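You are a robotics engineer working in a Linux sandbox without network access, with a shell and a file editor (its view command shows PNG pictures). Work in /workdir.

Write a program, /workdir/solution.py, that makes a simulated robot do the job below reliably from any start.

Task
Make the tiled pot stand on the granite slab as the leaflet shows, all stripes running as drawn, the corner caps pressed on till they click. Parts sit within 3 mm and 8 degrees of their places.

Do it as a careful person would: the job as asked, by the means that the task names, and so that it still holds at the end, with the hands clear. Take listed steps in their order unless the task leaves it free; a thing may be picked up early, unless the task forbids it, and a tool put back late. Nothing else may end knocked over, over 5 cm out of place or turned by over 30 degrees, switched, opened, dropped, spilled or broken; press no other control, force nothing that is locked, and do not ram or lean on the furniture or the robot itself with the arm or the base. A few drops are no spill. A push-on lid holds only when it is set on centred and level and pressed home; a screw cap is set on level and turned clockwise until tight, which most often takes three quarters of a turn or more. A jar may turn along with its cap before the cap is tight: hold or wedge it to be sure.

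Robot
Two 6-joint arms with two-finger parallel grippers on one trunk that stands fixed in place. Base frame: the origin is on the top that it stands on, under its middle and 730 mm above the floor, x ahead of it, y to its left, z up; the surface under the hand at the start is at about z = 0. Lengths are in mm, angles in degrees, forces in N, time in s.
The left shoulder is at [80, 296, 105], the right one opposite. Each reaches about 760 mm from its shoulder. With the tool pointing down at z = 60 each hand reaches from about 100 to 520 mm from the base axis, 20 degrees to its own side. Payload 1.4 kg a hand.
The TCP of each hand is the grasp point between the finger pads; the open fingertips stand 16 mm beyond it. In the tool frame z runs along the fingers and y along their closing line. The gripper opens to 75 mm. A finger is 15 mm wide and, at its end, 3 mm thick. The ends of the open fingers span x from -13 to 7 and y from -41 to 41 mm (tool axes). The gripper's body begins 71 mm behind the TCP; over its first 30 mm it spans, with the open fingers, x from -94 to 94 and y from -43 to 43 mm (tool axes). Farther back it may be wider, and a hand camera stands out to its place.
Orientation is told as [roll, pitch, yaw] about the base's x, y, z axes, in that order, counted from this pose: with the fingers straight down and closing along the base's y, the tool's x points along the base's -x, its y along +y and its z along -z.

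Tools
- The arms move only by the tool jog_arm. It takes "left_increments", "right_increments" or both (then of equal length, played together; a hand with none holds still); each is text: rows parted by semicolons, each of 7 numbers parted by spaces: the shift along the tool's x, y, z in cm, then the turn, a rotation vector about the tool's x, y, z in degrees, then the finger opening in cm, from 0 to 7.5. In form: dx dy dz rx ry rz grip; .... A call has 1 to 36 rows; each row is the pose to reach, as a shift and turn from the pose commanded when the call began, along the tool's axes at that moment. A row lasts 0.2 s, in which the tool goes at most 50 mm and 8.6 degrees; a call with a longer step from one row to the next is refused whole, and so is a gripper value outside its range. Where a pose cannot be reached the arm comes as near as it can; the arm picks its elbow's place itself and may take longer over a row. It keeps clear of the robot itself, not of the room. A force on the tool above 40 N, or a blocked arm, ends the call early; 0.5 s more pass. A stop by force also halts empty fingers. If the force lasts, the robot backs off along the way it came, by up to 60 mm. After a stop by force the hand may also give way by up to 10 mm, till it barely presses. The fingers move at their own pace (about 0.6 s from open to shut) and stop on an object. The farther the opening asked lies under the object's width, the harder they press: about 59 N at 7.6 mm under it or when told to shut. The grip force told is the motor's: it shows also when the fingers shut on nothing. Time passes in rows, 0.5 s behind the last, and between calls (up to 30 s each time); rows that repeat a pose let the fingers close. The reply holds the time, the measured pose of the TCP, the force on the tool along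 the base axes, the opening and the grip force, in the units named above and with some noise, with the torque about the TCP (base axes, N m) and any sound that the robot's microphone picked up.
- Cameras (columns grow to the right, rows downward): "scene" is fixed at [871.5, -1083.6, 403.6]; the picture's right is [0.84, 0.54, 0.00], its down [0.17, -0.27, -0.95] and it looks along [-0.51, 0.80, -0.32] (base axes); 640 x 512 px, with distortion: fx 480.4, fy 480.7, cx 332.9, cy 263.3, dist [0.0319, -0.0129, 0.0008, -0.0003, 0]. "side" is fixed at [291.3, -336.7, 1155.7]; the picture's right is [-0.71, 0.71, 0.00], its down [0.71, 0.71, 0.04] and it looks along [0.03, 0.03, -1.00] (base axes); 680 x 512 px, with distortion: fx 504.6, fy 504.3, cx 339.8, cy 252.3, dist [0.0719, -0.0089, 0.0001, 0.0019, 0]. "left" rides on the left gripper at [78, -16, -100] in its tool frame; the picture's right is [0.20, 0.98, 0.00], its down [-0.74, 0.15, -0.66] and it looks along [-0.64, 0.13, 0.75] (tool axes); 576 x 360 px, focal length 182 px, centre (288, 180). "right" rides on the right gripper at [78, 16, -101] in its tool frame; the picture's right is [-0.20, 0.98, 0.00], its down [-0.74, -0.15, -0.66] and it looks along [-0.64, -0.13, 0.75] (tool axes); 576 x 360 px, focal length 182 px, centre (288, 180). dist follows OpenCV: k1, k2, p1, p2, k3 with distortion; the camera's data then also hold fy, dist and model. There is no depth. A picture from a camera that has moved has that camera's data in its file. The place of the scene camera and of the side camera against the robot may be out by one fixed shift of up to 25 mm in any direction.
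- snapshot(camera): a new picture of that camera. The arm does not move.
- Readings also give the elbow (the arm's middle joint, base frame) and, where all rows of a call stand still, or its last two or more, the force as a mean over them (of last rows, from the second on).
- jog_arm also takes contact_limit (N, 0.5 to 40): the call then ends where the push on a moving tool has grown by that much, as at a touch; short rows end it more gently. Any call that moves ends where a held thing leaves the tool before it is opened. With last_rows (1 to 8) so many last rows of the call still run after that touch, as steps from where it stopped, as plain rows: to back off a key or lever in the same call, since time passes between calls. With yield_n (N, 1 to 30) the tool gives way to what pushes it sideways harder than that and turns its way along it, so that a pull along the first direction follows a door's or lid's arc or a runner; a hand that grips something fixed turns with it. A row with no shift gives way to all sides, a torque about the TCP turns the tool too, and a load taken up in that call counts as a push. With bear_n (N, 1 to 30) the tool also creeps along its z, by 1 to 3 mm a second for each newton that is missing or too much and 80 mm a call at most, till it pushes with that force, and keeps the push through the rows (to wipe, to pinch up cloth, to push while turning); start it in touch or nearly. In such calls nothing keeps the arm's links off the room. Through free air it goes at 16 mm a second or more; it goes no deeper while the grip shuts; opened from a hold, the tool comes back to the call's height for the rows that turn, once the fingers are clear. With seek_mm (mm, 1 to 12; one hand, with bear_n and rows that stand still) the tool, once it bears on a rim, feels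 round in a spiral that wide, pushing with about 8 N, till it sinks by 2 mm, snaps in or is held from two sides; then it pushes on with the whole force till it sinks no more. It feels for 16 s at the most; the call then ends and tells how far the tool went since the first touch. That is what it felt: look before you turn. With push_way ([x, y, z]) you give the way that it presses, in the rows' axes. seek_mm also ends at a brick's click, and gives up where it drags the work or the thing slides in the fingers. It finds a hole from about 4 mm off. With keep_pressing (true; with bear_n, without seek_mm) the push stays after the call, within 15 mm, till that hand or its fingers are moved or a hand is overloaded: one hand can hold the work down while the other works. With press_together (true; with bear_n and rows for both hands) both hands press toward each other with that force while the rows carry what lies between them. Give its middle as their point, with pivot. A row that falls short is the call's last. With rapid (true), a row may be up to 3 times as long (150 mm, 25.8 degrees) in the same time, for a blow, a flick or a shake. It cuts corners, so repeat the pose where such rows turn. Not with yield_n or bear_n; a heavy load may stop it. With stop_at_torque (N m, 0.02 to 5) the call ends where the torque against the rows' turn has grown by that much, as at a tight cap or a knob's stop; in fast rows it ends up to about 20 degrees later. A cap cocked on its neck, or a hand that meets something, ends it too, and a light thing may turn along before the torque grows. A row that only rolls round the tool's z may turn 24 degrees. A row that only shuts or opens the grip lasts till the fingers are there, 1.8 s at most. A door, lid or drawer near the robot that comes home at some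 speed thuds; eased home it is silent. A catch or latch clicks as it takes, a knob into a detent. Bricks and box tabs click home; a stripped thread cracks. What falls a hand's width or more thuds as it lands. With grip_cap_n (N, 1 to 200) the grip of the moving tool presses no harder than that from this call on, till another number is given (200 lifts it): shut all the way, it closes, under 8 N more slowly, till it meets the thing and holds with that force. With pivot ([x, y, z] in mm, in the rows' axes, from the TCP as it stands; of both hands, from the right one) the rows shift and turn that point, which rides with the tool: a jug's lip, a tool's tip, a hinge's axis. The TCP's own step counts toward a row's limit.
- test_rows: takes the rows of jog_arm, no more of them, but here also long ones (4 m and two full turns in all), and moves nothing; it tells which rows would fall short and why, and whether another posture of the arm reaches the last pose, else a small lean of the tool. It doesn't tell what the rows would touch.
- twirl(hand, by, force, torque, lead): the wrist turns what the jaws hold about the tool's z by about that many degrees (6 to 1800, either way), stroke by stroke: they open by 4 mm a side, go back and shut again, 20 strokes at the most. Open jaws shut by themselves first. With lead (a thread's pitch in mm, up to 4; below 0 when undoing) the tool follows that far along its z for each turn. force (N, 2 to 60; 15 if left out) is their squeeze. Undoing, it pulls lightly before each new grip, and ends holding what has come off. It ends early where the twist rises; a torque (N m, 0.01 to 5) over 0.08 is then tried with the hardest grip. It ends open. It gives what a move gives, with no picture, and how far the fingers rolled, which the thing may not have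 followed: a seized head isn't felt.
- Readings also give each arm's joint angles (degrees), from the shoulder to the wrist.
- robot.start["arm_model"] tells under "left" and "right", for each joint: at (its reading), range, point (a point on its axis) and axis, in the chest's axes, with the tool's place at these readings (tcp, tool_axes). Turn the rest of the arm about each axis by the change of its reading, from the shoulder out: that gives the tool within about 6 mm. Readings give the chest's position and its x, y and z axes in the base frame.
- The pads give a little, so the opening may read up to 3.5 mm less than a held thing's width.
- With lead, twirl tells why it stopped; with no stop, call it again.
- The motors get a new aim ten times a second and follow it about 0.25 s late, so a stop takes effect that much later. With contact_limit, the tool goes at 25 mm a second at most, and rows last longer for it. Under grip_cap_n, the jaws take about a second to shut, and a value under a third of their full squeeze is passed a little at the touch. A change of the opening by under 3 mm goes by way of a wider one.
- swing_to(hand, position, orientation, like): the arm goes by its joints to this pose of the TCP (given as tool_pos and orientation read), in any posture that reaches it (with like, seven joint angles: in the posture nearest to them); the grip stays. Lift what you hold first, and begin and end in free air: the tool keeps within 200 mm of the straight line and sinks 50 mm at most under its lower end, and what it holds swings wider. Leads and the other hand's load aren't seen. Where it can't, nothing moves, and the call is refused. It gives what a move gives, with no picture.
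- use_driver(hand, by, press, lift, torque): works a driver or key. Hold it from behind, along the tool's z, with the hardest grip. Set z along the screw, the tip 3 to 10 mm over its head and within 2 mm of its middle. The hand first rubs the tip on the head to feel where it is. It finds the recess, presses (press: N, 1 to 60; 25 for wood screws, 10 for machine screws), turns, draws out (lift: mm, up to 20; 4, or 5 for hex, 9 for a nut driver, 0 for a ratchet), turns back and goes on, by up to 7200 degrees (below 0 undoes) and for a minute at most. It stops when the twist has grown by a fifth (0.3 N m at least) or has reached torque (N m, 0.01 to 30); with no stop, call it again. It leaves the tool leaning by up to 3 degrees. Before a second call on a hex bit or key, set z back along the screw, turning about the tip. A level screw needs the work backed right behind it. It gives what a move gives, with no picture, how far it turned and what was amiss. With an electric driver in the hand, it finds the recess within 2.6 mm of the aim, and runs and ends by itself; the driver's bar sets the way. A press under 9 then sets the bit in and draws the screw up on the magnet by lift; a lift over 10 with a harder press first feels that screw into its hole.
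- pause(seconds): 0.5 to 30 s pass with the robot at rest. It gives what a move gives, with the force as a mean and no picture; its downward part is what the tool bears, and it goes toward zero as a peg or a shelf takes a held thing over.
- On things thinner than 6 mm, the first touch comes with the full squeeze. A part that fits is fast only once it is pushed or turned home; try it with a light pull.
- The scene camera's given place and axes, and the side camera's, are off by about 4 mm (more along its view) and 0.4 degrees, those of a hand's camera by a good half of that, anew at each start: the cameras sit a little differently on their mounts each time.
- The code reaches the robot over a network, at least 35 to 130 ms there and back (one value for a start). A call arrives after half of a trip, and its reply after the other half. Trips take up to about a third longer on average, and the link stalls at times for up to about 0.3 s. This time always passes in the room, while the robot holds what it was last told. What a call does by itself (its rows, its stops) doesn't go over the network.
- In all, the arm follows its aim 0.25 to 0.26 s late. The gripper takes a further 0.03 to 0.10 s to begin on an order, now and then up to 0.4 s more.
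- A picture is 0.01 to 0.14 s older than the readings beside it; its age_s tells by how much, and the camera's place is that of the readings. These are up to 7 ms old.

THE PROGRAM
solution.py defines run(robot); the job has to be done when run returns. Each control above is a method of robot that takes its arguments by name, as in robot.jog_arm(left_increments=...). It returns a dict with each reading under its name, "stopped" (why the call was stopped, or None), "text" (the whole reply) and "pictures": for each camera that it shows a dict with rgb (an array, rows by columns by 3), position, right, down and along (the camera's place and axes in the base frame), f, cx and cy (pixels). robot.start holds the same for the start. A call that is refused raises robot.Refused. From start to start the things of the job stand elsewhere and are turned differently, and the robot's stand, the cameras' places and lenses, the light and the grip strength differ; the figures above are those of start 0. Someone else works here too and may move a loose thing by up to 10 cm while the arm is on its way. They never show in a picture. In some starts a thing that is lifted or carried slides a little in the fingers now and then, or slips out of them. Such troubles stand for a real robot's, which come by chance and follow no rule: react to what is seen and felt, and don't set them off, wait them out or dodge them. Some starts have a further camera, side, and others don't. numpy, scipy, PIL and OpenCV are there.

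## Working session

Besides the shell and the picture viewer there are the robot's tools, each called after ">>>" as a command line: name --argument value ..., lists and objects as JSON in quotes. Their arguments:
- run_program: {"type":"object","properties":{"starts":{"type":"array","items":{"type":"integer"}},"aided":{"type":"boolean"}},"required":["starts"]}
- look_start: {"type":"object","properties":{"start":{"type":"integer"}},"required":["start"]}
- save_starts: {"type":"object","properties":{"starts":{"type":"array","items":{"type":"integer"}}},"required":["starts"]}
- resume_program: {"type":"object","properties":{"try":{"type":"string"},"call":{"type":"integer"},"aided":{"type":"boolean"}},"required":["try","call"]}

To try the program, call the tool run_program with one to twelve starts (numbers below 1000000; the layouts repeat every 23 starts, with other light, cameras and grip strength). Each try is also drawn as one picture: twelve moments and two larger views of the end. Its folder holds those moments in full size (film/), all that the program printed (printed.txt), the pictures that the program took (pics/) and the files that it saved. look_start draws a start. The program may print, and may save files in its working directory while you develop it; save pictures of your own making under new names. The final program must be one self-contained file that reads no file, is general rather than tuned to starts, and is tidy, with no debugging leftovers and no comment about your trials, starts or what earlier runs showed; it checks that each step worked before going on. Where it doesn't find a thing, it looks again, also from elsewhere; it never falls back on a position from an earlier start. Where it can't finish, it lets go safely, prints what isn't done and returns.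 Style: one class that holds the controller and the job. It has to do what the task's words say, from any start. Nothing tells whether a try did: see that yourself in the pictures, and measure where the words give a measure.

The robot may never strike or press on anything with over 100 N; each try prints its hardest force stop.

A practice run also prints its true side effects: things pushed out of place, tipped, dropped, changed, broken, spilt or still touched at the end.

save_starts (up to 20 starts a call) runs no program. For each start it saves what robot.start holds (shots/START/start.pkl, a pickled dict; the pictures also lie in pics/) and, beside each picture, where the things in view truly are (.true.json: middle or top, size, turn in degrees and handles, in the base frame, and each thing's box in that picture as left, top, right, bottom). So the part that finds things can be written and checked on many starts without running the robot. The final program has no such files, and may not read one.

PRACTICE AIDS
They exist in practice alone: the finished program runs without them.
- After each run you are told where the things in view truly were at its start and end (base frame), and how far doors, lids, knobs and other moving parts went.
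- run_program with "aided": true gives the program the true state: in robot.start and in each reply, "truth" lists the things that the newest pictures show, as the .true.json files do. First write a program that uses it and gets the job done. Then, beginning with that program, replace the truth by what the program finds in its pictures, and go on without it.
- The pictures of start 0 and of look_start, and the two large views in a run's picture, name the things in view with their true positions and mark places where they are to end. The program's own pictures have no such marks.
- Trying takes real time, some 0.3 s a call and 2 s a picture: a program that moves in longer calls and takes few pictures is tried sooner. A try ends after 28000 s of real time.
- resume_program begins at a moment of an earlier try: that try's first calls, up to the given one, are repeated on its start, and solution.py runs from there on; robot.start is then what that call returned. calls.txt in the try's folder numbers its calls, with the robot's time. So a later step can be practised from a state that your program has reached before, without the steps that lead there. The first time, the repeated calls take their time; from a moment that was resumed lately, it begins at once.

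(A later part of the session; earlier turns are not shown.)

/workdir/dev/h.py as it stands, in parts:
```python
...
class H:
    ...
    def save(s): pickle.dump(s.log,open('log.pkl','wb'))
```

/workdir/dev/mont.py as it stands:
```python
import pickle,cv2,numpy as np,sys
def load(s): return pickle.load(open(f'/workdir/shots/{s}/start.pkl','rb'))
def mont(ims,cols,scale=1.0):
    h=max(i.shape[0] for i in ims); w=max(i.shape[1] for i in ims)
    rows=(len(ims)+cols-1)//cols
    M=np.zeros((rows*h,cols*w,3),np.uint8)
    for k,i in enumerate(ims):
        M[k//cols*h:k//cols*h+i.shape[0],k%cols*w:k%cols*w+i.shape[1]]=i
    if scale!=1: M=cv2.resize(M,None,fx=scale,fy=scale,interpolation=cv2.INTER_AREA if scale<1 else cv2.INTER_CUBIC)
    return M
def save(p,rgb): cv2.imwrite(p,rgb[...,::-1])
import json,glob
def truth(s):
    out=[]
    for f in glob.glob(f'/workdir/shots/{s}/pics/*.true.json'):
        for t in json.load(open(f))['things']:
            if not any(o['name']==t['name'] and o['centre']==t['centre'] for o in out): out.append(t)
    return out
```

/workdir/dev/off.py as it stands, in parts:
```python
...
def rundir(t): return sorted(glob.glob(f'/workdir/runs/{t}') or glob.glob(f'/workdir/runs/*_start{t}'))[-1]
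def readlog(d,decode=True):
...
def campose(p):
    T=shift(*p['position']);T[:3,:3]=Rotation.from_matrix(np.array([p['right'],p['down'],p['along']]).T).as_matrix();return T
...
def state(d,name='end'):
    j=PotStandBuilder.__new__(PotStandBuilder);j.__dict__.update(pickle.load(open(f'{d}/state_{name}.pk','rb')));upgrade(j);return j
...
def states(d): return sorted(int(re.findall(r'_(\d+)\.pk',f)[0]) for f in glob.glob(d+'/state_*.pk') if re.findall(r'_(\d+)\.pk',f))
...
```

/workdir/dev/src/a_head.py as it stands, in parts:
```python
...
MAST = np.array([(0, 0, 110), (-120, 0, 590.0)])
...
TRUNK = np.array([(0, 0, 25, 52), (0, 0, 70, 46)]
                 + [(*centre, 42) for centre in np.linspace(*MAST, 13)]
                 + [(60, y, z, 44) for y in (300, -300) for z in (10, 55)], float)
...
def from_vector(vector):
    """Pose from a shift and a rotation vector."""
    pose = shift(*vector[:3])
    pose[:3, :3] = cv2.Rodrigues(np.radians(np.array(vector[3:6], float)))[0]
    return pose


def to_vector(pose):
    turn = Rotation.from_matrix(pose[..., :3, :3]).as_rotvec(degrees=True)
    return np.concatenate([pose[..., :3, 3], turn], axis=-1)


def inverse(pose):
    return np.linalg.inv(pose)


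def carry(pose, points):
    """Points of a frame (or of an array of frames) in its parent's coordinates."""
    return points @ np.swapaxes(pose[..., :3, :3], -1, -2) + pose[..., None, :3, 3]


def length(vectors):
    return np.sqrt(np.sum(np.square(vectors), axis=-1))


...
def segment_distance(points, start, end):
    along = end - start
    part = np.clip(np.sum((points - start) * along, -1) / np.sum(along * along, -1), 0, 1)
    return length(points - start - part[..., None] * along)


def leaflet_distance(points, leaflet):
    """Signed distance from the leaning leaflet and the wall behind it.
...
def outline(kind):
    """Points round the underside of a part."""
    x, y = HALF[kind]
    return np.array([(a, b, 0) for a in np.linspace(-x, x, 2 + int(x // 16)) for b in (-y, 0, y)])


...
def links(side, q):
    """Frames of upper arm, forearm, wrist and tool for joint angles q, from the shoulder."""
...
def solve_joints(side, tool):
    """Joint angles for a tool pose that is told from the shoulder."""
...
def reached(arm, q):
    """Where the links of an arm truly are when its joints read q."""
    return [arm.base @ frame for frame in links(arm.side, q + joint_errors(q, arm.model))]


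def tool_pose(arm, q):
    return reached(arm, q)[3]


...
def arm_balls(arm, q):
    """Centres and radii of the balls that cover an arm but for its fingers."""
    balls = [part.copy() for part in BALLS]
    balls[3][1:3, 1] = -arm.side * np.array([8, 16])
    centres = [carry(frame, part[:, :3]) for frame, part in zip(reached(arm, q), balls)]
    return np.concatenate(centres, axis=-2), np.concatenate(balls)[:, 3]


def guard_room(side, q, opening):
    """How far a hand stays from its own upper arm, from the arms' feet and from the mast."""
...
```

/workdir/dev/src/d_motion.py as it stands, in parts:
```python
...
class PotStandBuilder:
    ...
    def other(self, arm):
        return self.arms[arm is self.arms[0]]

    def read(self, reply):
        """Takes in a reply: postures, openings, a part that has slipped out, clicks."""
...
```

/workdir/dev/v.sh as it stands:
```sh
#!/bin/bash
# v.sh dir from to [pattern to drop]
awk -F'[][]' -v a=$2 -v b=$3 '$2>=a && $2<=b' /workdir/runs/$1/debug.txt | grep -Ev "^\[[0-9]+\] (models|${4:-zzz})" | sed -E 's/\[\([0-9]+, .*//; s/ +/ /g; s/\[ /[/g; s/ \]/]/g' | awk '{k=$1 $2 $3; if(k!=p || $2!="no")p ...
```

```bash
cd /workdir/dev; cat > t101.py <<'E'
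from off import *
for d in sorted(glob.glob('/workdir/runs/0*')):
    if not os.path.exists(d+'/log.pk') or int(os.path.basename(d)[:3])<int(sys.argv[1]): continue
    L=readlog(d,False)
    for i,(n,k,r) in enumerate(L):
        if isinstance(r,dict):
            for line in r.get('text','').split('\n'):
                if 'leant' in line or 'struck' in line or 'bump' in line or 'touch' in line and 'stopped' not in line:
                    s='left' if 'left' in line else 'right'
                    print(os.path.basename(d),'L',int(d.split('start')[1])%23,i,n,line[:90],np.round(r[s+'_joint angles']),r[s+'_tool_pos'])
E
time python3 t101.py 17
```

```text
020_start86 L 17 169 jog_arm the right tool went since the first touch: [-0.3, -0.4, -1.1] [51. 53.  0. 51. 46. 95.  7.] [425.9, 131.3, 30.5]
020_start93 L 1 118 jog_arm the left tool went since the first touch: [2.0, -2.7, -7.8] [32. 33.  0. 81. 60. 90. 94.] [413.3, 33.0, 40.2]
020_start97 L 5 97 jog_arm the right tool went since the first touch: [0.1, 0.3, 0.1] [ 14.  14.   0. 108.  54.  92. -90.] [402.2, -267.7, 43.2]
021_start116 L 1 158 jog_arm the left tool went since the first touch: [2.9, -0.8, -6.5] [ 15.  30.   0.  90.  23.  85. -11.] [545.2, 161.9, 43.5]
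021_start121 L 6 121 jog_arm the right tool went since the first touch: [3.3, 0.9, -7.8] [ -1.   7.   0. 122.  20.  77. -27.] [429.9, -290.3, 34.0]
021_start121 L 6 140 jog_arm the right tool went since the first touch: [0.0, 0.0, -0.1] [ 39.  21.   0. 104.  21.  99.   8.] [418.5, -32.2, 37.2]
021_start121 L 6 180 jog_arm the right tool went since the first touch: [3.2, 0.7, -6.8] [17. 36.  0. 81. 31. 91. -3.] [550.1, -155.2, 36.6]
022_start148 L 10 144 jog_arm the left tool went since the first touch: [0.1, -0.1, 0.0] [21. 31.  0. 84. 57. 90. -1.] [426.9, 156.6, 40.1]
022_start148 L 10 163 jog_arm the left tool went since the first touch: [0.1, 0.3, 0.1] [ 35.  -2.   0. 126.  49.  90.   2.] [252.9, 163.6, 40.8]
022_start148 L 10 193 jog_arm the left tool went since the first touch: [0.0, 0.1, -0.1] [21. 30.  0. 85. 57. 89. -1.] [424.9, 157.5, 40.4]
022_start148 L 10 212 jog_arm the left tool went since the first touch: [0.3, 0.2, 0.1] [ 34.  -2.   0. 126.  49.  89.   2.] [252.0, 164.2, 41.5]
022_start148 L 10 242 jog_arm the left tool went since the first touch: [0.1, 0.0, -0.1] [21. 30.  0. 85. 56. 89. -1.] [424.7, 156.6, 38.9]
022_start148 L 10 261 jog_arm the left tool went since the first touch: [0.3, 0.3, 0.0] [ 35.  -4.   0. 127.  49.  89.   2.] [248.7, 166.3, 40.0]
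022_start148 L 10 291 jog_arm the left tool went since the first touch: [0.1, 0.0, 0.0] [21. 30.  0. 84. 57. 89. -1.] [425.6, 156.3, 40.4]
022_start148 L 10 310 jog_arm the left tool went since the first touch: [0.4, 0.2, 0.1] [ 35.  -3.   0. 126.  49.  90.   3.] [251.3, 164.9, 41.3]
022_start148 L 10 340 jog_arm the left tool went since the first touch: [0.1, -0.1, 0.0] [21. 31.  0. 84. 57. 89. -1.] [427.7, 156.8, 39.8]
022_start148 L 10 359 jog_arm the left tool went since the first touch: [0.3, 0.2, 0.0] [ 35.  -3.   0. 126.  49.  90.   2.] [250.8, 165.5, 40.5]
022_start151 L 13 115 jog_arm the right tool went since the first touch: [-0.3, 0.5, -1.1] [ 27.  28.   0.  99.  59. 115. -82.] [418.8, -242.6, 33.7]
022_start152 L 14 99 jog_arm the left tool went since the first touch: [0.1, 0.5, 0.1] [ 15.  -8.   0. 130.  55.  88.   9.] [240.8, 237.9, 44.3]
022_start152 L 14 118 jog_arm the left tool went since the first touch: [0.3, 0.0, 0.1] [ 17.  19.   0. 101.  56.  90. -80.] [417.5, 236.0, 43.6]
022_start152 L 14 148 jog_arm the left tool went since the first touch: [-0.1, 0.2, 0.2] [27. 30.  0. 86. 58. 87. 99.] [420.7, 58.5, 45.6]
022_start152 L 14 167 jog_arm the left tool went since the first touch: [0.2, 0.1, 0.1] [ 16.  -7.   0. 130.  55.  88.   9.] [240.2, 234.8, 43.0]
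022_start152 L 14 197 jog_arm the left tool went since the first touch: [-0.1, 0.0, 0.2] [ 43.   6.   0. 118.  52.  86.  87.] [242.3, 53.5, 47.7]
022_start152 L 14 216 jog_arm the left tool went since the first touch: [0.2, 0.0, 0.1] [ 17.  20.   0. 101.  56.  91. -79.] [417.5, 237.3, 42.6]
022_start152 L 14 246 jog_arm the left tool went since the first touch: [-0.1, 0.0, 0.2] [ 27.  30.   0.  86.  58.  87. 100.] [420.2, 58.1, 45.7]
022_start152 L 14 265 jog_arm the left tool went since the first touch: [0.1, 0.3, 0.1] [ 15.  -7.   0. 130.  55.  88.   8.] [241.3, 237.0, 42.6]
022_start152 L 14 299 jog_arm the left tool went since the first touch: [0.3, 0.0, 0.1] [ 17.  19.   0. 101.  55.  91. -80.] [417.5, 236.8, 41.9]
022_start152 L 14 329 jog_arm the left tool went since the first touch: [-0.1, 0.0, 0.3] [ 41.  31.   0.  84.  59.  91. -86.] [414.0, 56.1, 42.6]
022_start176 L 15 163 jog_arm the right tool went since the first touch: [-0.3, -0.2, -1.1] [44. 48.  0. 59. 49. 90.  6.] [437.9, 70.7, 35.7]
023_start148 L 10 279 jog_arm the right tool went since the first touch: [0.2, 0.1, -0.2] [36. 35.  0. 77. 51. 92. 10.] [422.2, -30.7, 43.8]
023_start148 L 10 336 jog_arm the right tool went since the first touch: [0.0, -3.0, -7.8] [  43.   38.    0.   74.   66.   93. -102.] [422.1, -31.1, 38.9]
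023_start198 L 14 157 jog_arm the left tool went since the first touch: [0.2, -0.2, 0.1] [ 40.  32.   0.  82.  61.  90. -87.] [414.5, 56.0, 45.5]
023_start199 L 15 122 jog_arm the right tool went since the first touch: [0.0, 0.2, 0.1] [ 37.   5.   0. 119.  56.  88.  78.] [249.7, -98.5, 44.1]
023_start206 L 22 267 jog_arm the right tool went since the first touch: [0.0, 0.5, -0.1] [ 51.  29.   0.  92.  51. 111. -91.] [404.3, -36.6, 49.4]
024_start210 L 3 90 jog_arm the right tool went since the first touch: [0.2, 0.1, 0.0] [ 20.   6.   0. 117.  42.  87.   5.] [341.3, -185.9, 43.1]
024_start216 L 9 163 jog_arm the right tool went since the first touch: [-0.7, -0.2, -1.2] [  58.   46.    0.   69.   60.  119. -104.] [415.9, 52.0, 45.9]
024_start217 L 10 93 jog_arm the right tool went since the first touch: [0.5, 0.1, 0.3] [  42.   37.    0.   74.   65.   92. -103.] [427.6, -30.2, 43.0]
024_start217 L 10 232 jog_arm the right upper arm leant on something, up to 15 N [ -4. -14.   0. 115.  79.  92.  52.] [246.0, -283.3, 133.5]
024_start223 L 16 339 jog_arm the right forearm leant on something, up to 12 N [109.  -5.   0. 137.  68.  87. -86.] [49.6, -161.3, 21.5]
024_start223 L 16 340 jog_arm the right forearm leant on something, up to 11 N [117.  -5.   0. 137.  69.  84. -76.] [27.2, -180.9, 23.4]
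024_start223 L 16 350 jog_arm the right forearm leant on something, up to 10 N [116. -13.   0. 118.  80.  82. -57.] [-1.2, -148.2, 113.6]
real	0m14.188s
user	0m3.224s
sys	0m3.237s
```

```bash
cd /workdir/dev; ./v.sh 024_start217 215 252 'descend|held|slab'; cat > t102.py <<'E'
from off import *
import off; off.debug=lambda *a:0
def rows_q(L,i,j,arm):
    # commanded postures of a jog call, from the previous reading
    n,k,r=L[i]
    p=[x for x in L[:i] if isinstance(x[2],dict) and 'clock' in x[2] and arm.name+'_tool_pos' in x[2]][-1][2]
    j.read(p); T=links(arm.side,arm.q)[3]
    R=np.array([[float(x) for x in row.split()] for row in k[arm.name+'_increments'].split(';')])
    return np.array([solve_joints(arm.side,T@from_vector(np.r_[x[:3]*10,x[3:6]])) for x in R])
def gaps(j,arm,q):
    c,r=arm_balls(arm,q);o,s=arm_balls(j.other(arm),j.other(arm).q)
    g=length(c[:,None]-TRUNK[:,:3])-r[:,None]-TRUNK[:,3]
    g[:,[-1,-2] if arm.side<0 else [-3,-4]]=999
    a=np.unravel_index(g.argmin(),g.shape)
    g2=length(c[:,None]-o)-r[:,None]-s
    return f'trunk {g.min():.0f} ball {a[0]} vs {a[1]}; other {g2.min():.0f} {np.unravel_index(g2.argmin(),g2.shape)[0]}; leaflet {(leaflet_distance(c,j.leaflet)-r).min():.0f} guard {guard_room(arm.side,q,arm.grip):.0f}'
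for run,calls in (('024_start217',(231,232)),('024_start223',(338,339,340,350))):
    d=rundir(run);L=readlog(d,False)
    for i in calls:
        if L[i][0]!='jog_arm' or 'right_increments' not in L[i][1]: continue
        j=state(d,max(x for x in states(d) if x<i));arm=j.arms[1]
        Q=rows_q(L,i,j,arm);print(run,i)
        for q in Q[::max(1,len(Q)//9)]: print('  ',q.round(0),gaps(j,arm,q))
        j.read(L[i][2]);print('  end',arm.q.round(0),gaps(j,arm,arm.q))
E
python3 t102.py
```

```text
[215] MISS strip 2 [-0.57 0.14 8.8 -0.12 -0.01 0.12] [0.4 1.3 0.1]
[218] MISS strip 2 [-0.2 -0.58 3.06 -0.15 -0.75 0.7] [0.9 1.5 1.8]
[219] opened 26.10 [0.11 -0.13 -1.18]
[222] JUDGE strip [-0.78 0.7 1.08 0.02 0.27 -0.03] 0.79 0.73 True
[222] shove strip right [38.63 -184.96] [30.1 43.62 0.] 0.00 [-72.36 -20.68 2.5]
[222] no route right [66.88 52.46 45.76 75.42 102.64 -109.5] [155.15 -24.48 137.66 64.84 90.83 -42.62]
[222] shove strip right [38.63 -184.96] [32.94 47.74 0.] 20.00 [-17.36 -20.68 3.46]
[222] no route right [66.88 52.46 45.76 75.42 102.64 -109.5] [143.12 -17.91 137.1 79.06 90.2 -84.82]
[222] shove strip right [38.63 -184.96] [30.1 43.62 0.] 20.00 [-72.36 -20.68 3.46]
[222] no route right [66.88 52.46 45.76 75.42 102.64 -109.5] [137.75 -7.05 128.3 72.25 77.56 -46.86]
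[222] shove strip right [38.63 -184.96] [30.1 43.62 0.] 20.00 [-72.36 -20.68 3.46]
[222] no route right [66.88 52.46 45.76 75.42 102.64 -109.5] [164.22 -12.61 133.24 77.39 93.47 -93.12]
[222] shove strip right [38.63 -184.96] [32.94 47.74 0.] 20.00 [-17.36 -20.68 3.46]
[222] no route right [66.88 52.46 45.76 75.42 102.64 -109.5] [130.57 -14.1 134.36 77.03 84.18 -68.38]
[222] shove strip right [38.63 -184.96] [30.1 43.62 0.] 20.00 [-72.36 -20.68 3.46]
[222] no route right [66.88 52.46 45.76 75.42 102.64 -109.5] [148.71 -6.62 128.19 75.21 83.32 -65.33]
[222] shove strip right [38.63 -184.96] [32.94 47.74 0.] 20.00 [-17.36 -20.68 3.46]
[223] stopped right None ["right hand out of reach, approached as far as the arm can:row 22 (row 22: the arm would meet the robot's body; short by 8.0 mm and 0.0 degrees)
[224] follow short [-27.68 2.12 -8.75 0.41 -0.71 -64.14]
[224] choose strip right [38.63 -184.96] tilt 0.00 52.31
[227] part strip [8.14 4.47 3.68 0.61 0.32 0.05] z -0.29 1.00 0.99
[229] part strip [0.42 -0.22 -0.04 -0. 0.19 -0.05] z -0.34 0.97 0.98
[229] pick miss [-1.43 1.02 0.71] [0.3 -0.4 1.3]
[230] closed 17.20
[231] spot [240. -270.]
[236] opened 25.90 [-0.2 -0.27 0.41]
[237] choose strip right [238.53 -268.49] tilt 22.00 4.42
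[239] part strip [-0.22 1.51 -0.9 0.33 0.64 -0.12] z -0.90 0.99 1.00
[241] part strip [2.72 -1.27 2. 0.01 -0.78 -0.05] z 1.06 0.85 1.00
[241] pick miss [-1.7 -3.86 -4.17] [0.4 0. 0.5]
[243] part strip [-2.38 0.81 -1.61 -0.32 0.61 0.07] z -0.55 0.97 1.00
[243] pick miss [-0.89 3.71 2.37] [0.4 -0.3 0.3]
[245] part strip [-0.06 -0.36 0.09 -0.09 0.01 0.01] z -0.46 0.97 1.00
[245] pick miss [0.46 -1.44 1.53] [0.3 -1.3 0.1]
[247] part strip [0.09 -0.06 0.12 -0. 0.02 -0.03] z -0.34 0.94 1.00
[247] pick miss [0.64 1.12 -0.75] [0.9 -0.4 0.4]
[248] closed 17.10
[250] LOST strip 9.80 [308.3 -163.4 102.4]
[250] stopped right stopped in row 12 (right hand): the held thing left the tool; the commanded pose is now the measured one []
[250] follow short [-13.89 -46.51 58.21 -3.94 23.54 74.53]
024_start217 231
   [132. -26. 147.  56.  91. -51.] trunk 90 ball 15 vs 2; other 382 15; leaflet 407 guard 12
   [132. -27. 146.  57.  91. -51.] trunk 90 ball 15 vs 2; other 382 15; leaflet 407 guard 14
   [132. -27. 145.  58.  91. -51.] trunk 90 ball 15 vs 2; other 382 15; leaflet 407 guard 14
   [132. -27. 145.  58.  91. -51.] trunk 90 ball 15 vs 2; other 382 15; leaflet 407 guard 14
   [132. -27. 144.  60.  91. -51.] trunk 90 ball 15 vs 2; other 382 15; leaflet 407 guard 14
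   [132. -28. 142.  62.  91. -51.] trunk 91 ball 15 vs 2; other 383 15; leaflet 407 guard 14
   [132. -29. 140.  64.  91. -51.] trunk 91 ball 15 vs 3; other 384 15; leaflet 407 guard 14
   [131. -29. 138.  67.  91. -51.] trunk 91 ball 15 vs 3; other 384 15; leaflet 407 guard 16
   [131. -29. 136.  69.  91. -51.] trunk 92 ball 15 vs 3; other 384 15; leaflet 407 guard 16
   [131. -29. 136.  70.  91. -51.] trunk 92 ball 15 vs 3; other 384 15; leaflet 407 guard 16
  end [132. -29. 137.  68.  91. -51.] trunk 92 ball 15 vs 3; other 385 15; leaflet 407 guard 14
024_start217 232
   [132. -29. 135.  71.  91. -51.] trunk 93 ball 15 vs 3; other 384 15; leaflet 407 guard 12
   [124. -27. 118.  85.  91. -46.] trunk 77 ball 17 vs 5; other 377 17; leaflet 406 guard 55
   [108. -25. 118.  84.  91. -33.] trunk 54 ball 17 vs 5; other 339 17; leaflet 401 guard 37
   [ 91. -23. 118.  83.  91. -20.] trunk 69 ball 18 vs 5; other 328 17; leaflet 396 guard 32
   [ 74. -22. 117.  82.  91.  -8.] trunk 94 ball 18 vs 4; other 323 10; leaflet 391 guard 28
   [ 58. -20. 117.  81.  91.   5.] trunk 150 ball 18 vs 4; other 327 10; leaflet 365 guard 36
   [ 41. -18. 116.  80.  91.  18.] trunk 185 ball 14 vs 5; other 350 10; leaflet 326 guard 54
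   [ 24. -17. 116.  79.  91.  30.] trunk 184 ball 14 vs 4; other 391 10; leaflet 300 guard 79
   [  8. -15. 115.  78.  91.  43.] trunk 213 ball 14 vs 4; other 426 14; leaflet 274 guard 90
  end [ -4. -14. 115.  79.  91.  52.] trunk 214 ball 4 vs 8; other 440 14; leaflet 272 guard 90
024_start223 338
   [124.  -9. 129.  79.  82. -70.] trunk 32 ball 10 vs 7; other 339 10; leaflet 396 guard 3
   [123.  -8. 130.  77.  81. -71.] trunk 32 ball 10 vs 6; other 337 10; leaflet 390 guard 3
   [123.  -7. 131.  75.  81. -71.] trunk 30 ball 10 vs 6; other 336 10; leaflet 385 guard 4
   [122.  -7. 132.  74.  81. -71.] trunk 29 ball 10 vs 6; other 335 10; leaflet 382 guard 4
   [123.  -6. 133.  72.  81. -71.] trunk 28 ball 10 vs 6; other 335 10; leaflet 380 guard 3
   [123.  -6. 133.  72.  82. -70.] trunk 30 ball 10 vs 6; other 337 10; leaflet 381 guard 2
   [124.  -6. 133.  72.  82. -70.] trunk 31 ball 10 vs 6; other 338 10; leaflet 381 guard 1
   [124.  -5. 134.  71.  82. -70.] trunk 31 ball 10 vs 6; other 338 10; leaflet 380 guard 1
   [124.  -5. 134.  71.  82. -70.] trunk 32 ball 10 vs 6; other 338 10; leaflet 379 guard 1
   [124.  -5. 135.  70.  82. -70.] trunk 32 ball 10 vs 6; other 339 10; leaflet 377 guard 1
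   [124.  -4. 135.  69.  82. -70.] trunk 33 ball 10 vs 6; other 339 10; leaflet 376 guard 1
   [124.  -4. 135.  68.  82. -70.] trunk 33 ball 10 vs 6; other 339 10; leaflet 374 guard 1
   [124.  -4. 136.  68.  82. -70.] trunk 34 ball 10 vs 6; other 339 10; leaflet 373 guard 1
  end [124.  -4. 136.  67.  82. -71.] trunk 34 ball 10 vs 6; other 338 10; leaflet 372 guard 3
024_start223 339
   [123.  -5. 136.  69.  82. -71.] trunk 34 ball 10 vs 6; other 340 10; leaflet 373 guard 1
   [119.  -6. 136.  69.  83. -75.] trunk 26 ball 10 vs 6; other 331 10; leaflet 363 guard -11
   [116.  -6. 137.  69.  84. -79.] trunk 19 ball 10 vs 5; other 322 10; leaflet 352 guard -20
   [112.  -5. 136.  69.  85. -82.] trunk 10 ball 10 vs 5; other 312 10; leaflet 340 guard -15
   [108.  -5. 136.  69.  87. -86.] trunk 6 ball 10 vs 5; other 304 10; leaflet 330 guard -10
   [104.  -4. 136.  69.  88. -89.] trunk 1 ball 10 vs 5; other 295 10; leaflet 319 guard -3
   [101.  -4. 135.  69.  89. -93.] trunk 2 ball 10 vs 5; other 288 10; leaflet 308 guard 1
   [ 97.  -3. 135.  69.  90. -96.] trunk 6 ball 10 vs 5; other 282 10; leaflet 297 guard 6
   [  93.   -2.  134.   68.   92. -100.] trunk 12 ball 10 vs 5; other 277 10; leaflet 285 guard 13
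   [  89.   -1.  133.   68.   93. -104.] trunk 21 ball 10 vs 5; other 272 10; leaflet 273 guard 18
  end [109.  -5. 137.  68.  87. -86.] trunk 6 ball 10 vs 5; other 306 10; leaflet 329 guard -8
024_start223 340
   [108.  -5. 137.  68.  87. -85.] trunk 6 ball 10 vs 5; other 305 10; leaflet 329 guard -11
   [110.  -5. 137.  68.  86. -84.] trunk 8 ball 10 vs 5; other 308 10; leaflet 334 guard -13
   [112.  -5. 137.  68.  86. -82.] trunk 10 ball 10 vs 5; other 312 10; leaflet 339 guard -15
   [114.  -5. 137.  68.  85. -80.] trunk 13 ball 10 vs 5; other 317 10; leaflet 345 guard -18
   [116.  -5. 137.  69.  84. -78.] trunk 19 ball 10 vs 5; other 323 10; leaflet 351 guard -20
   [118.  -6. 137.  68.  84. -76.] trunk 23 ball 10 vs 5; other 327 10; leaflet 357 guard -18
   [120.  -5. 137.  68.  83. -75.] trunk 27 ball 10 vs 6; other 332 10; leaflet 362 guard -12
  end [117.  -5. 137.  69.  84. -76.] trunk 20 ball 10 vs 5; other 324 10; leaflet 356 guard -21
024_start223 350
   [127. -14. 124.  85.  87. -67.] trunk 52 ball 10 vs 8; other 359 10; leaflet 423 guard 22
   [130. -12. 121.  82.  87. -62.] trunk 51 ball 10 vs 8; other 360 10; leaflet 432 guard 37
   [133.  -9. 117.  79.  87. -55.] trunk 54 ball 10 vs 8; other 361 15; leaflet 446 guard 41
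   [136.  -7. 112.  76.  87. -48.] trunk 62 ball 10 vs 8; other 361 15; leaflet 447 guard 44
   [128.  -9. 115.  78.  85. -51.] trunk 37 ball 10 vs 8; other 346 10; leaflet 444 guard 25
   [119. -12. 118.  80.  82. -56.] trunk 21 ball 10 vs 8; other 328 10; leaflet 425 guard 21
   [109. -15. 121.  82.  79. -60.] trunk 27 ball 10 vs 8; other 321 10; leaflet 412 guard 19
   [100. -17. 123.  85.  76. -64.] trunk 40 ball 17 vs 4; other 325 10; leaflet 407 guard 27
   [102. -19. 127.  79.  80. -57.] trunk 39 ball 17 vs 4; other 331 10; leaflet 404 guard 16
   [104. -20. 131.  73.  84. -50.] trunk 34 ball 17 vs 3; other 333 17; leaflet 399 guard 16
   [105. -21. 134.  69.  87. -45.] trunk 32 ball 17 vs 3; other 331 17; leaflet 396 guard 20
   [106. -21. 135.  67.  88. -43.] trunk 31 ball 17 vs 3; other 330 17; leaflet 395 guard 19
  end [116. -13. 119.  80.  81. -57.] trunk 22 ball 10 vs 8; other 326 10; leaflet 421 guard 22
```

```bash
cd /workdir/dev; cat > t103.py <<'E'
from off import *
import off,json; off.debug=lambda *a:0
exec(open('t102.py').read().split('for run,calls')[0].split('off.debug=lambda *a:0')[1])
d=rundir('024_start217');L=readlog(d,False);j=state(d,230);arm=j.arms[1]
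print('grasp',to_vector(arm.held.grasp))
for q in rows_q(L,232,j,arm):
    c,r=arm_balls(arm,q);P=carry(tool_pose(arm,q)@arm.held.pose,outline('strip'))
    g=length(P[:,None]-c[:5])-r[:5];g2=length(P[:,None]-TRUNK[:,:3])-TRUNK[:,3]
    print(q.round(0),g.min().round(0),P[g.min(1).argmin()].round(0),g2.min().round(0))
ims=[]
for run in ('024_start223','024_start217'):
  d=rundir(run);L=readlog(d);j=state(d,'end');j.read(L[0][2])
  for cam in ('scene','side'):
    p=L[0][2]['pictures'].get(cam)
    if p is None: continue
    T=campose(p);im=cv2.resize(p['rgb'],None,fx=1.5,fy=1.5)
    B=[TRUNK]+[np.c_[arm_balls(a,a.q)] for a in j.arms]
    for b in np.vstack(B):
        x=carry(inverse(T),b[None,:3])[0];u=x[:2]/x[2]*p['f']+(p['cx'],p['cy'])
        cv2.circle(im,tuple((u*1.5).astype(int)),int(1.5*b[3]/x[2]*p['f']),(0,255,0),1)
    ims.append(im[:760,:960])
save('a.png',mont(ims,2))
E
python3 t103.py
```

```text
Traceback (most recent call last):
  File "/workdir/dev/t103.py", line 4, in <module>
    d=rundir('024_start217');L=readlog(d,False);j=state(d,230);arm=j.arms[1]
                                                  ~~~~~^^^^^^^
  File "/workdir/dev/off.py", line 36, in state
    j=PotStandBuilder.__new__(PotStandBuilder);j.__dict__.update(pickle.load(open(f'{d}/state_{name}.pk','rb')));upgrade(j);return j
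                                                                             ~~~~^^^^^^^^^^^^^^^^^^^^^^^^^^^^^
FileNotFoundError: [Errno 2] No such file or directory: '/workdir/runs/024_start217/state_230.pk'
```

```bash
cd /workdir/dev; sed -i 's/state(d,230)/state(d,231)/' t103.py; python3 t103.py
```

```text
grasp [ -27.25   -0.     20.5  -180.      0.      0.  ]
[132. -29. 135.  71.  91. -51.] 59.0 [  63. -185.   59.] 71.0
[132. -29. 129.  76.  91. -51.] 52.0 [  62. -185.   83.] 75.0
[132. -28. 121.  84.  91. -51.] 51.0 [  62. -184.  119.] 88.0
[129. -27. 118.  86.  91. -49.] 51.0 [  67. -187.  128.] 91.0
[124. -27. 118.  85.  91. -46.] 47.0 [  73. -190.  127.] 88.0
[120. -26. 118.  85.  91. -43.] 44.0 [  78. -194.  127.] 86.0
[116. -26. 118.  85.  91. -39.] 40.0 [  83. -197.  126.] 82.0
[112. -26. 118.  85.  91. -36.] 36.0 [ 114. -216.  125.] 78.0
[108. -25. 118.  84.  91. -33.] 30.0 [ 115. -223.  124.] 74.0
[104. -25. 118.  84.  91. -30.] 25.0 [ 116. -229.  124.] 69.0
[ 99. -24. 118.  84.  91. -27.] 19.0 [ 115. -235.  123.] 64.0
[ 95. -24. 118.  83.  91. -23.] 14.0 [ 113. -240.  122.] 58.0
[ 91. -23. 118.  83.  91. -20.] 9.0 [ 111. -244.  122.] 52.0
[ 87. -23. 118.  83.  91. -17.] 2.0 [ 118. -276.  121.] 47.0
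[ 83. -23. 118.  83.  91. -14.] -6.0 [ 111. -279.  120.] 41.0
[ 79. -22. 117.  82.  91. -11.] -13.0 [ 105. -281.  119.] 37.0
[ 74. -22. 117.  82.  91.  -8.] -20.0 [  98. -280.  119.] 33.0
[ 70. -21. 117.  82.  91.  -4.] -26.0 [  92. -279.  118.] 30.0
[ 66. -21. 117.  82.  91.  -1.] -30.0 [  86. -276.  118.] 28.0
[ 62. -21. 117.  81.  91.   2.] -30.0 [  81. -271.  117.] 28.0
[ 58. -20. 117.  81.  91.   5.] -30.0 [  85. -271.  117.] 28.0
[ 54. -20. 117.  81.  91.   8.] -29.0 [  88. -271.  116.] 29.0
[ 49. -19. 117.  81.  91.  11.] -26.0 [  85. -266.  116.] 30.0
[ 45. -19. 117.  80.  91.  14.] -20.0 [  84. -259.  115.] 32.0
[ 41. -18. 116.  80.  91.  18.] -13.0 [  83. -252.  114.] 36.0
[ 37. -18. 116.  80.  91.  21.] -5.0 [  85. -245.  114.] 41.0
[ 33. -18. 116.  80.  91.  24.] 4.0 [  88. -237.  113.] 46.0
[ 29. -17. 116.  79.  91.  27.] 12.0 [  92. -229.  113.] 53.0
[ 24. -17. 116.  79.  91.  30.] 21.0 [  99. -222.  113.] 60.0
[ 20. -16. 116.  79.  91.  33.] 30.0 [ 106. -215.  112.] 68.0
[ 16. -16. 116.  79.  91.  37.] 39.0 [ 116. -210.  112.] 76.0
[ 12. -15. 115.  79.  91.  40.] 48.0 [ 127. -205.  111.] 85.0
[  8. -15. 115.  78.  91.  43.] 57.0 [ 139. -202.  111.] 94.0
[  3. -15. 115.  78.  91.  46.] 67.0 [ 152. -200.  110.] 102.0
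[ -1. -14. 115.  78.  91.  49.] 75.0 [ 187. -223.  110.] 112.0
[ -5. -14. 115.  78.  91.  52.] 82.0 [ 199. -228.  110.] 121.0
```

View /workdir/dev/a.png

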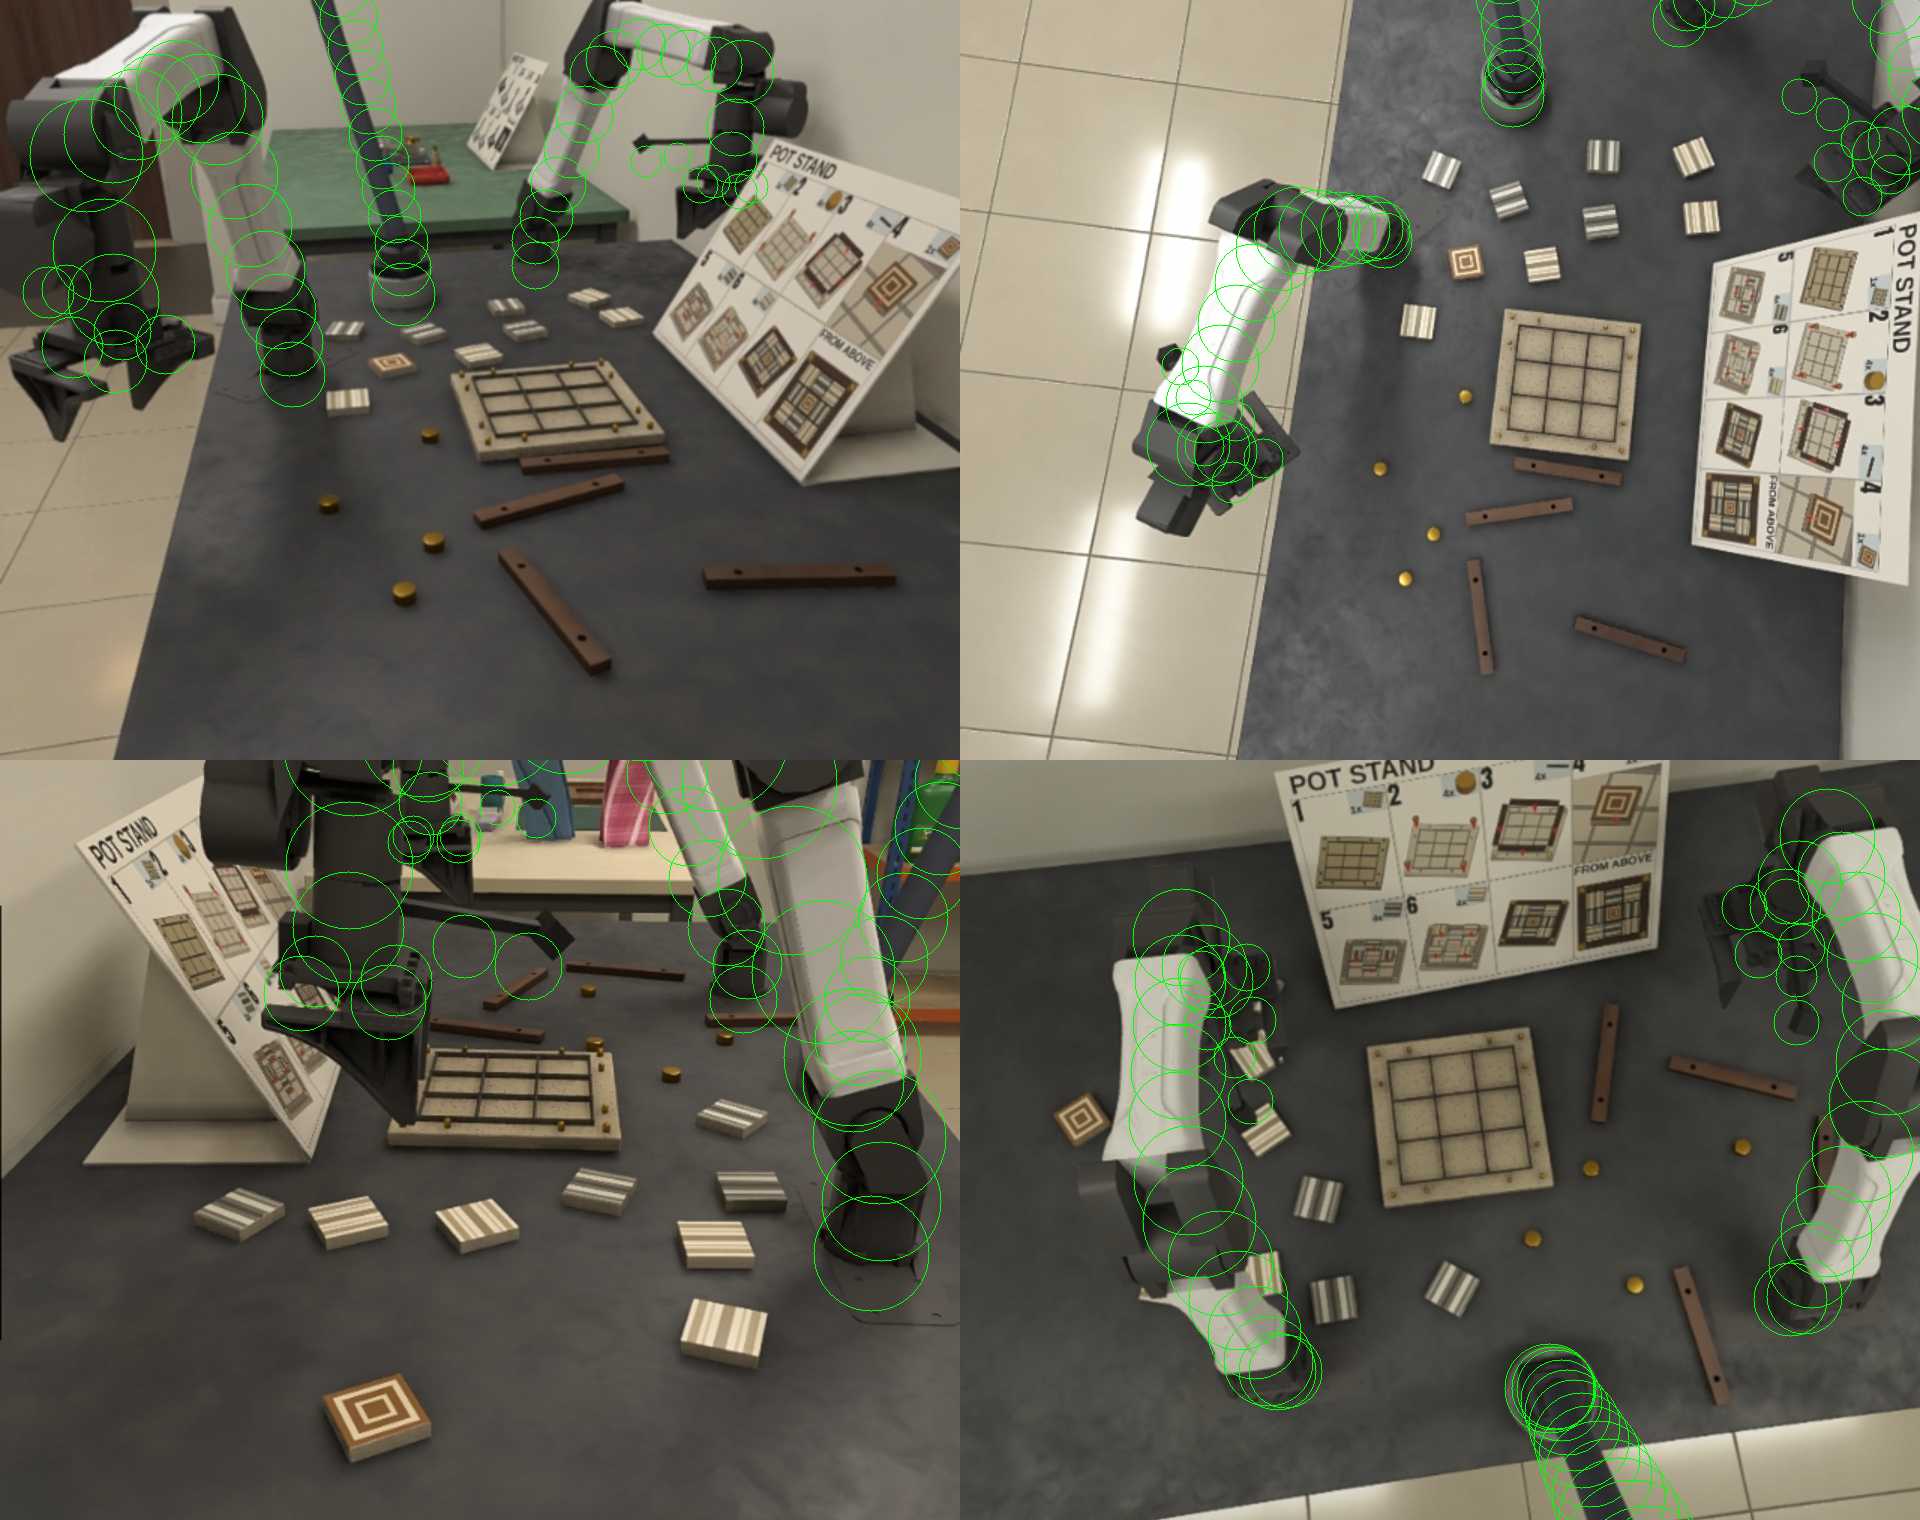

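```bash
cd /workdir/dev; cat t97.py; cat > t104.py <<'E'
from off import *
import off,json; off.debug=lambda *a:0
ims=[]
B=np.array([(0,0,0,44),(0,0,74,42),(-62,0,66,40)],float)
for run in ('024_start223','024_start217','024_start222','024_start210','024_start212'):
  d=rundir(run);L=readlog(d,False);j=state(d,'end');j.read(L[0][2])
  for cam in ('scene','side'):
    p=L[0][2]['pictures'].get(cam)
    if p is None: continue
    T=campose(p);im0=cv2.imdecode(p['rgb'],1)
    for a in j.arms:
        W=reached(a,a.q)[2];x=carry(inverse(T)@W,B[:,:3]);u=x[:,:2]/x[:,2:]*p['f']+(p['cx'],p['cy'])
        c=u[1];h=130/x[1,2]*p['f']
        if not(30<c[0]<im0.shape[1]-30 and 10<c[1]<im0.shape[0]-30): continue
        s=190/h;M=np.array([[s,0,190-s*c[0]],[0,s,190-s*c[1]]]);im=cv2.warpAffine(np.clip(im0*1.5,0,255).astype(np.uint8),M,(380,380))
        for uu,xx,b in zip(u,x,B): cv2.circle(im,tuple((M@np.r_[uu,1]).astype(int)),int(s*b[3]/xx[2]*p['f']),(0,255,0),1)
        ims.append(im)
save('a.png',mont(ims[:12],4))
E
python3 t104.py
```

```text
from off import *
import off; off.debug=lambda *a:0
from multiprocessing import Pool
old={}
exec(''.join(open(f).read() for f in sorted(glob.glob('/tmp/src_023/*.py'))),old); old['debug']=lambda *a:0
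def check(j,K):
    out=[]
    for part in j.parts:
        if abs(part.pose[1,3])>330 or part.pose[0,3]>230: continue
        poses=grasps(part.kind)[0];opts=[]
        for arm in j.arms:
            e=K.slot_costs(j,arm,part.kind,poses)[0];c=K.pick_costs(j,arm,part)+np.where(np.isfinite(e),e,50)
            opts+=[(c[i],arm,poses[i]) for i in np.argsort(c)[:3] if np.isfinite(c[i])]
        opts.sort(key=lambda o:o[0]);r=[]
        for c,arm,g in opts[:3]:
            for a in j.arms: a.q=a.command=PARKED.copy();a.held=None;a.grip=width(part.kind)+20
            t=time.time();r.append((round(float(c)),int(K.route(j,arm,joints_for(arm,shift(z=44)@part.pose@g)) is not None),round(time.time()-t,1)))
        out.append((part.kind,part.pose[:2,3].round(),r))
    return out
def one(d):
    S=states(d);j=state(d,S[0]);a=check(j,PotStandBuilder);j.__class__=old['PotStandBuilder'];b=check(j,old['PotStandBuilder'])
    return [f'{d[-12:]} L{int(d.split("start")[1])%23} {x[0]} {x[1]} new {x[2]} old {y[2]}' for x,y in zip(a,b) if not x[2] or not x[2][0][1] or not y[2] or not y[2][0][1] or x[2][0][0]>y[2][0][0]+2]
D={}
for d in sorted(glob.glob('/workdir/runs/02[0-3]_*')):
    if states(d): D.setdefault(int(d.split('start')[1])%23,[]).append(d)
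print(len(D))
for r in Pool(2).imap(one,[d for v in D.values() for d in v[-2:]]):
    for l in r: print(l)
```

View /workdir/dev/a.png

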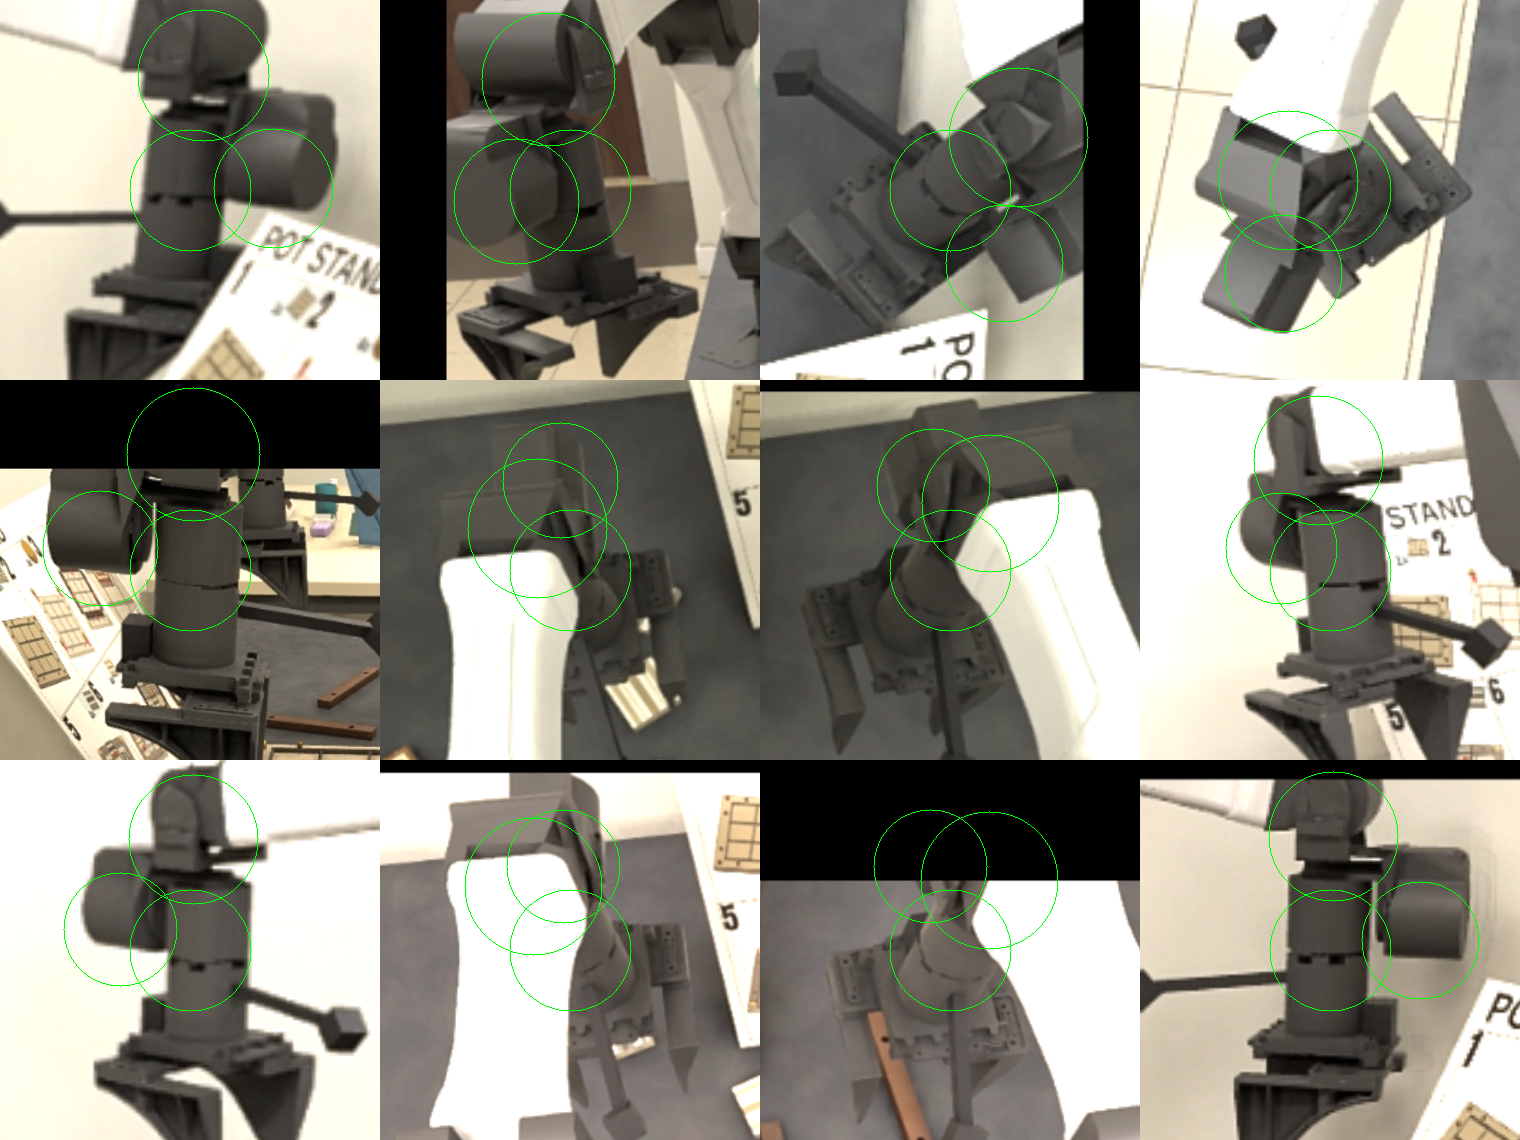

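```bash
cd /workdir/dev; cat > t105.py <<'E'
from off import *
import off; off.debug=lambda *a:0
B=np.array([(-62,0,58)],float);R=38
out=[]
for d in sorted(glob.glob('/workdir/runs/02[0-4]_*')):
    if not os.path.exists(d+'/state_end.pk') or not os.path.exists(d+'/log.pk'): continue
    L=readlog(d,False);j=state(d,'end')
    if j.leaflet is None: continue
    best=[(999,0),(999,0)]
    for i,(n,k,r) in enumerate(L):
        if not isinstance(r,dict) or 'left_tool_pos' not in r: continue
        j.read(r)
        for a in j.arms:
            c=carry(reached(a,a.q)[2],B)
            g=(float(leaflet_distance(c,j.leaflet)[0]-R),float(segment_distance(c,*MAST)[0]-R))
            best=[min(b,(round(x),i)) for b,x in zip(best,g)]
            if 'forearm leant' in r['text'] and a.side<0: print('CONTACT',d[-12:],i,np.round(g))
    out.append((d[-12:],int(d.split('start')[1])%23,best))
print('leaflet',sorted((b[0],n,l) for n,l,b in out)[:14])
print('mast',sorted((b[1],n,l) for n,l,b in out)[:14])
E
time python3 t105.py
```

```text
CONTACT 024_start223 339 [395.  17.]
CONTACT 024_start223 340 [424.  47.]
CONTACT 024_start223 350 [478.  23.]
leaflet [((-96, 0), '024_start210', 3), ((-95, 0), '023_start187', 3), ((-94, 0), '021_start118', 3), ((-91, 0), '/020_start95', 3), ((-78, 0), '021_start126', 11), ((-73, 0), '020_start103', 11), ((-67, 0), '021_start121', 6), ((-66, 0), '/020_start98', 6), ((-59, 0), '/020_start97', 5), ((-58, 0), '021_start120', 5), ((-57, 0), '024_start212', 5), ((-53, 0), '021_start131', 16), ((-52, 0), '024_start223', 16), ((-51, 0), '020_start108', 16)]
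mast [((13, 272), '023_start194', 10), ((16, 335), '024_start223', 16), ((17, 400), '021_start121', 6), ((27, 224), '024_start217', 10), ((27, 349), '024_start222', 15), ((29, 466), '023_start176', 15), ((41, 363), '/020_start98', 6), ((42, 409), '023_start153', 15), ((46, 293), '021_start120', 5), ((48, 302), '/020_start97', 5), ((50, 531), '023_start199', 15), ((54, 335), '021_start131', 16), ((57, 372), '024_start227', 20), ((59, 377), '/021_start89', 20)]
real	0m42.701s
user	0m39.517s
sys	0m2.325s
```

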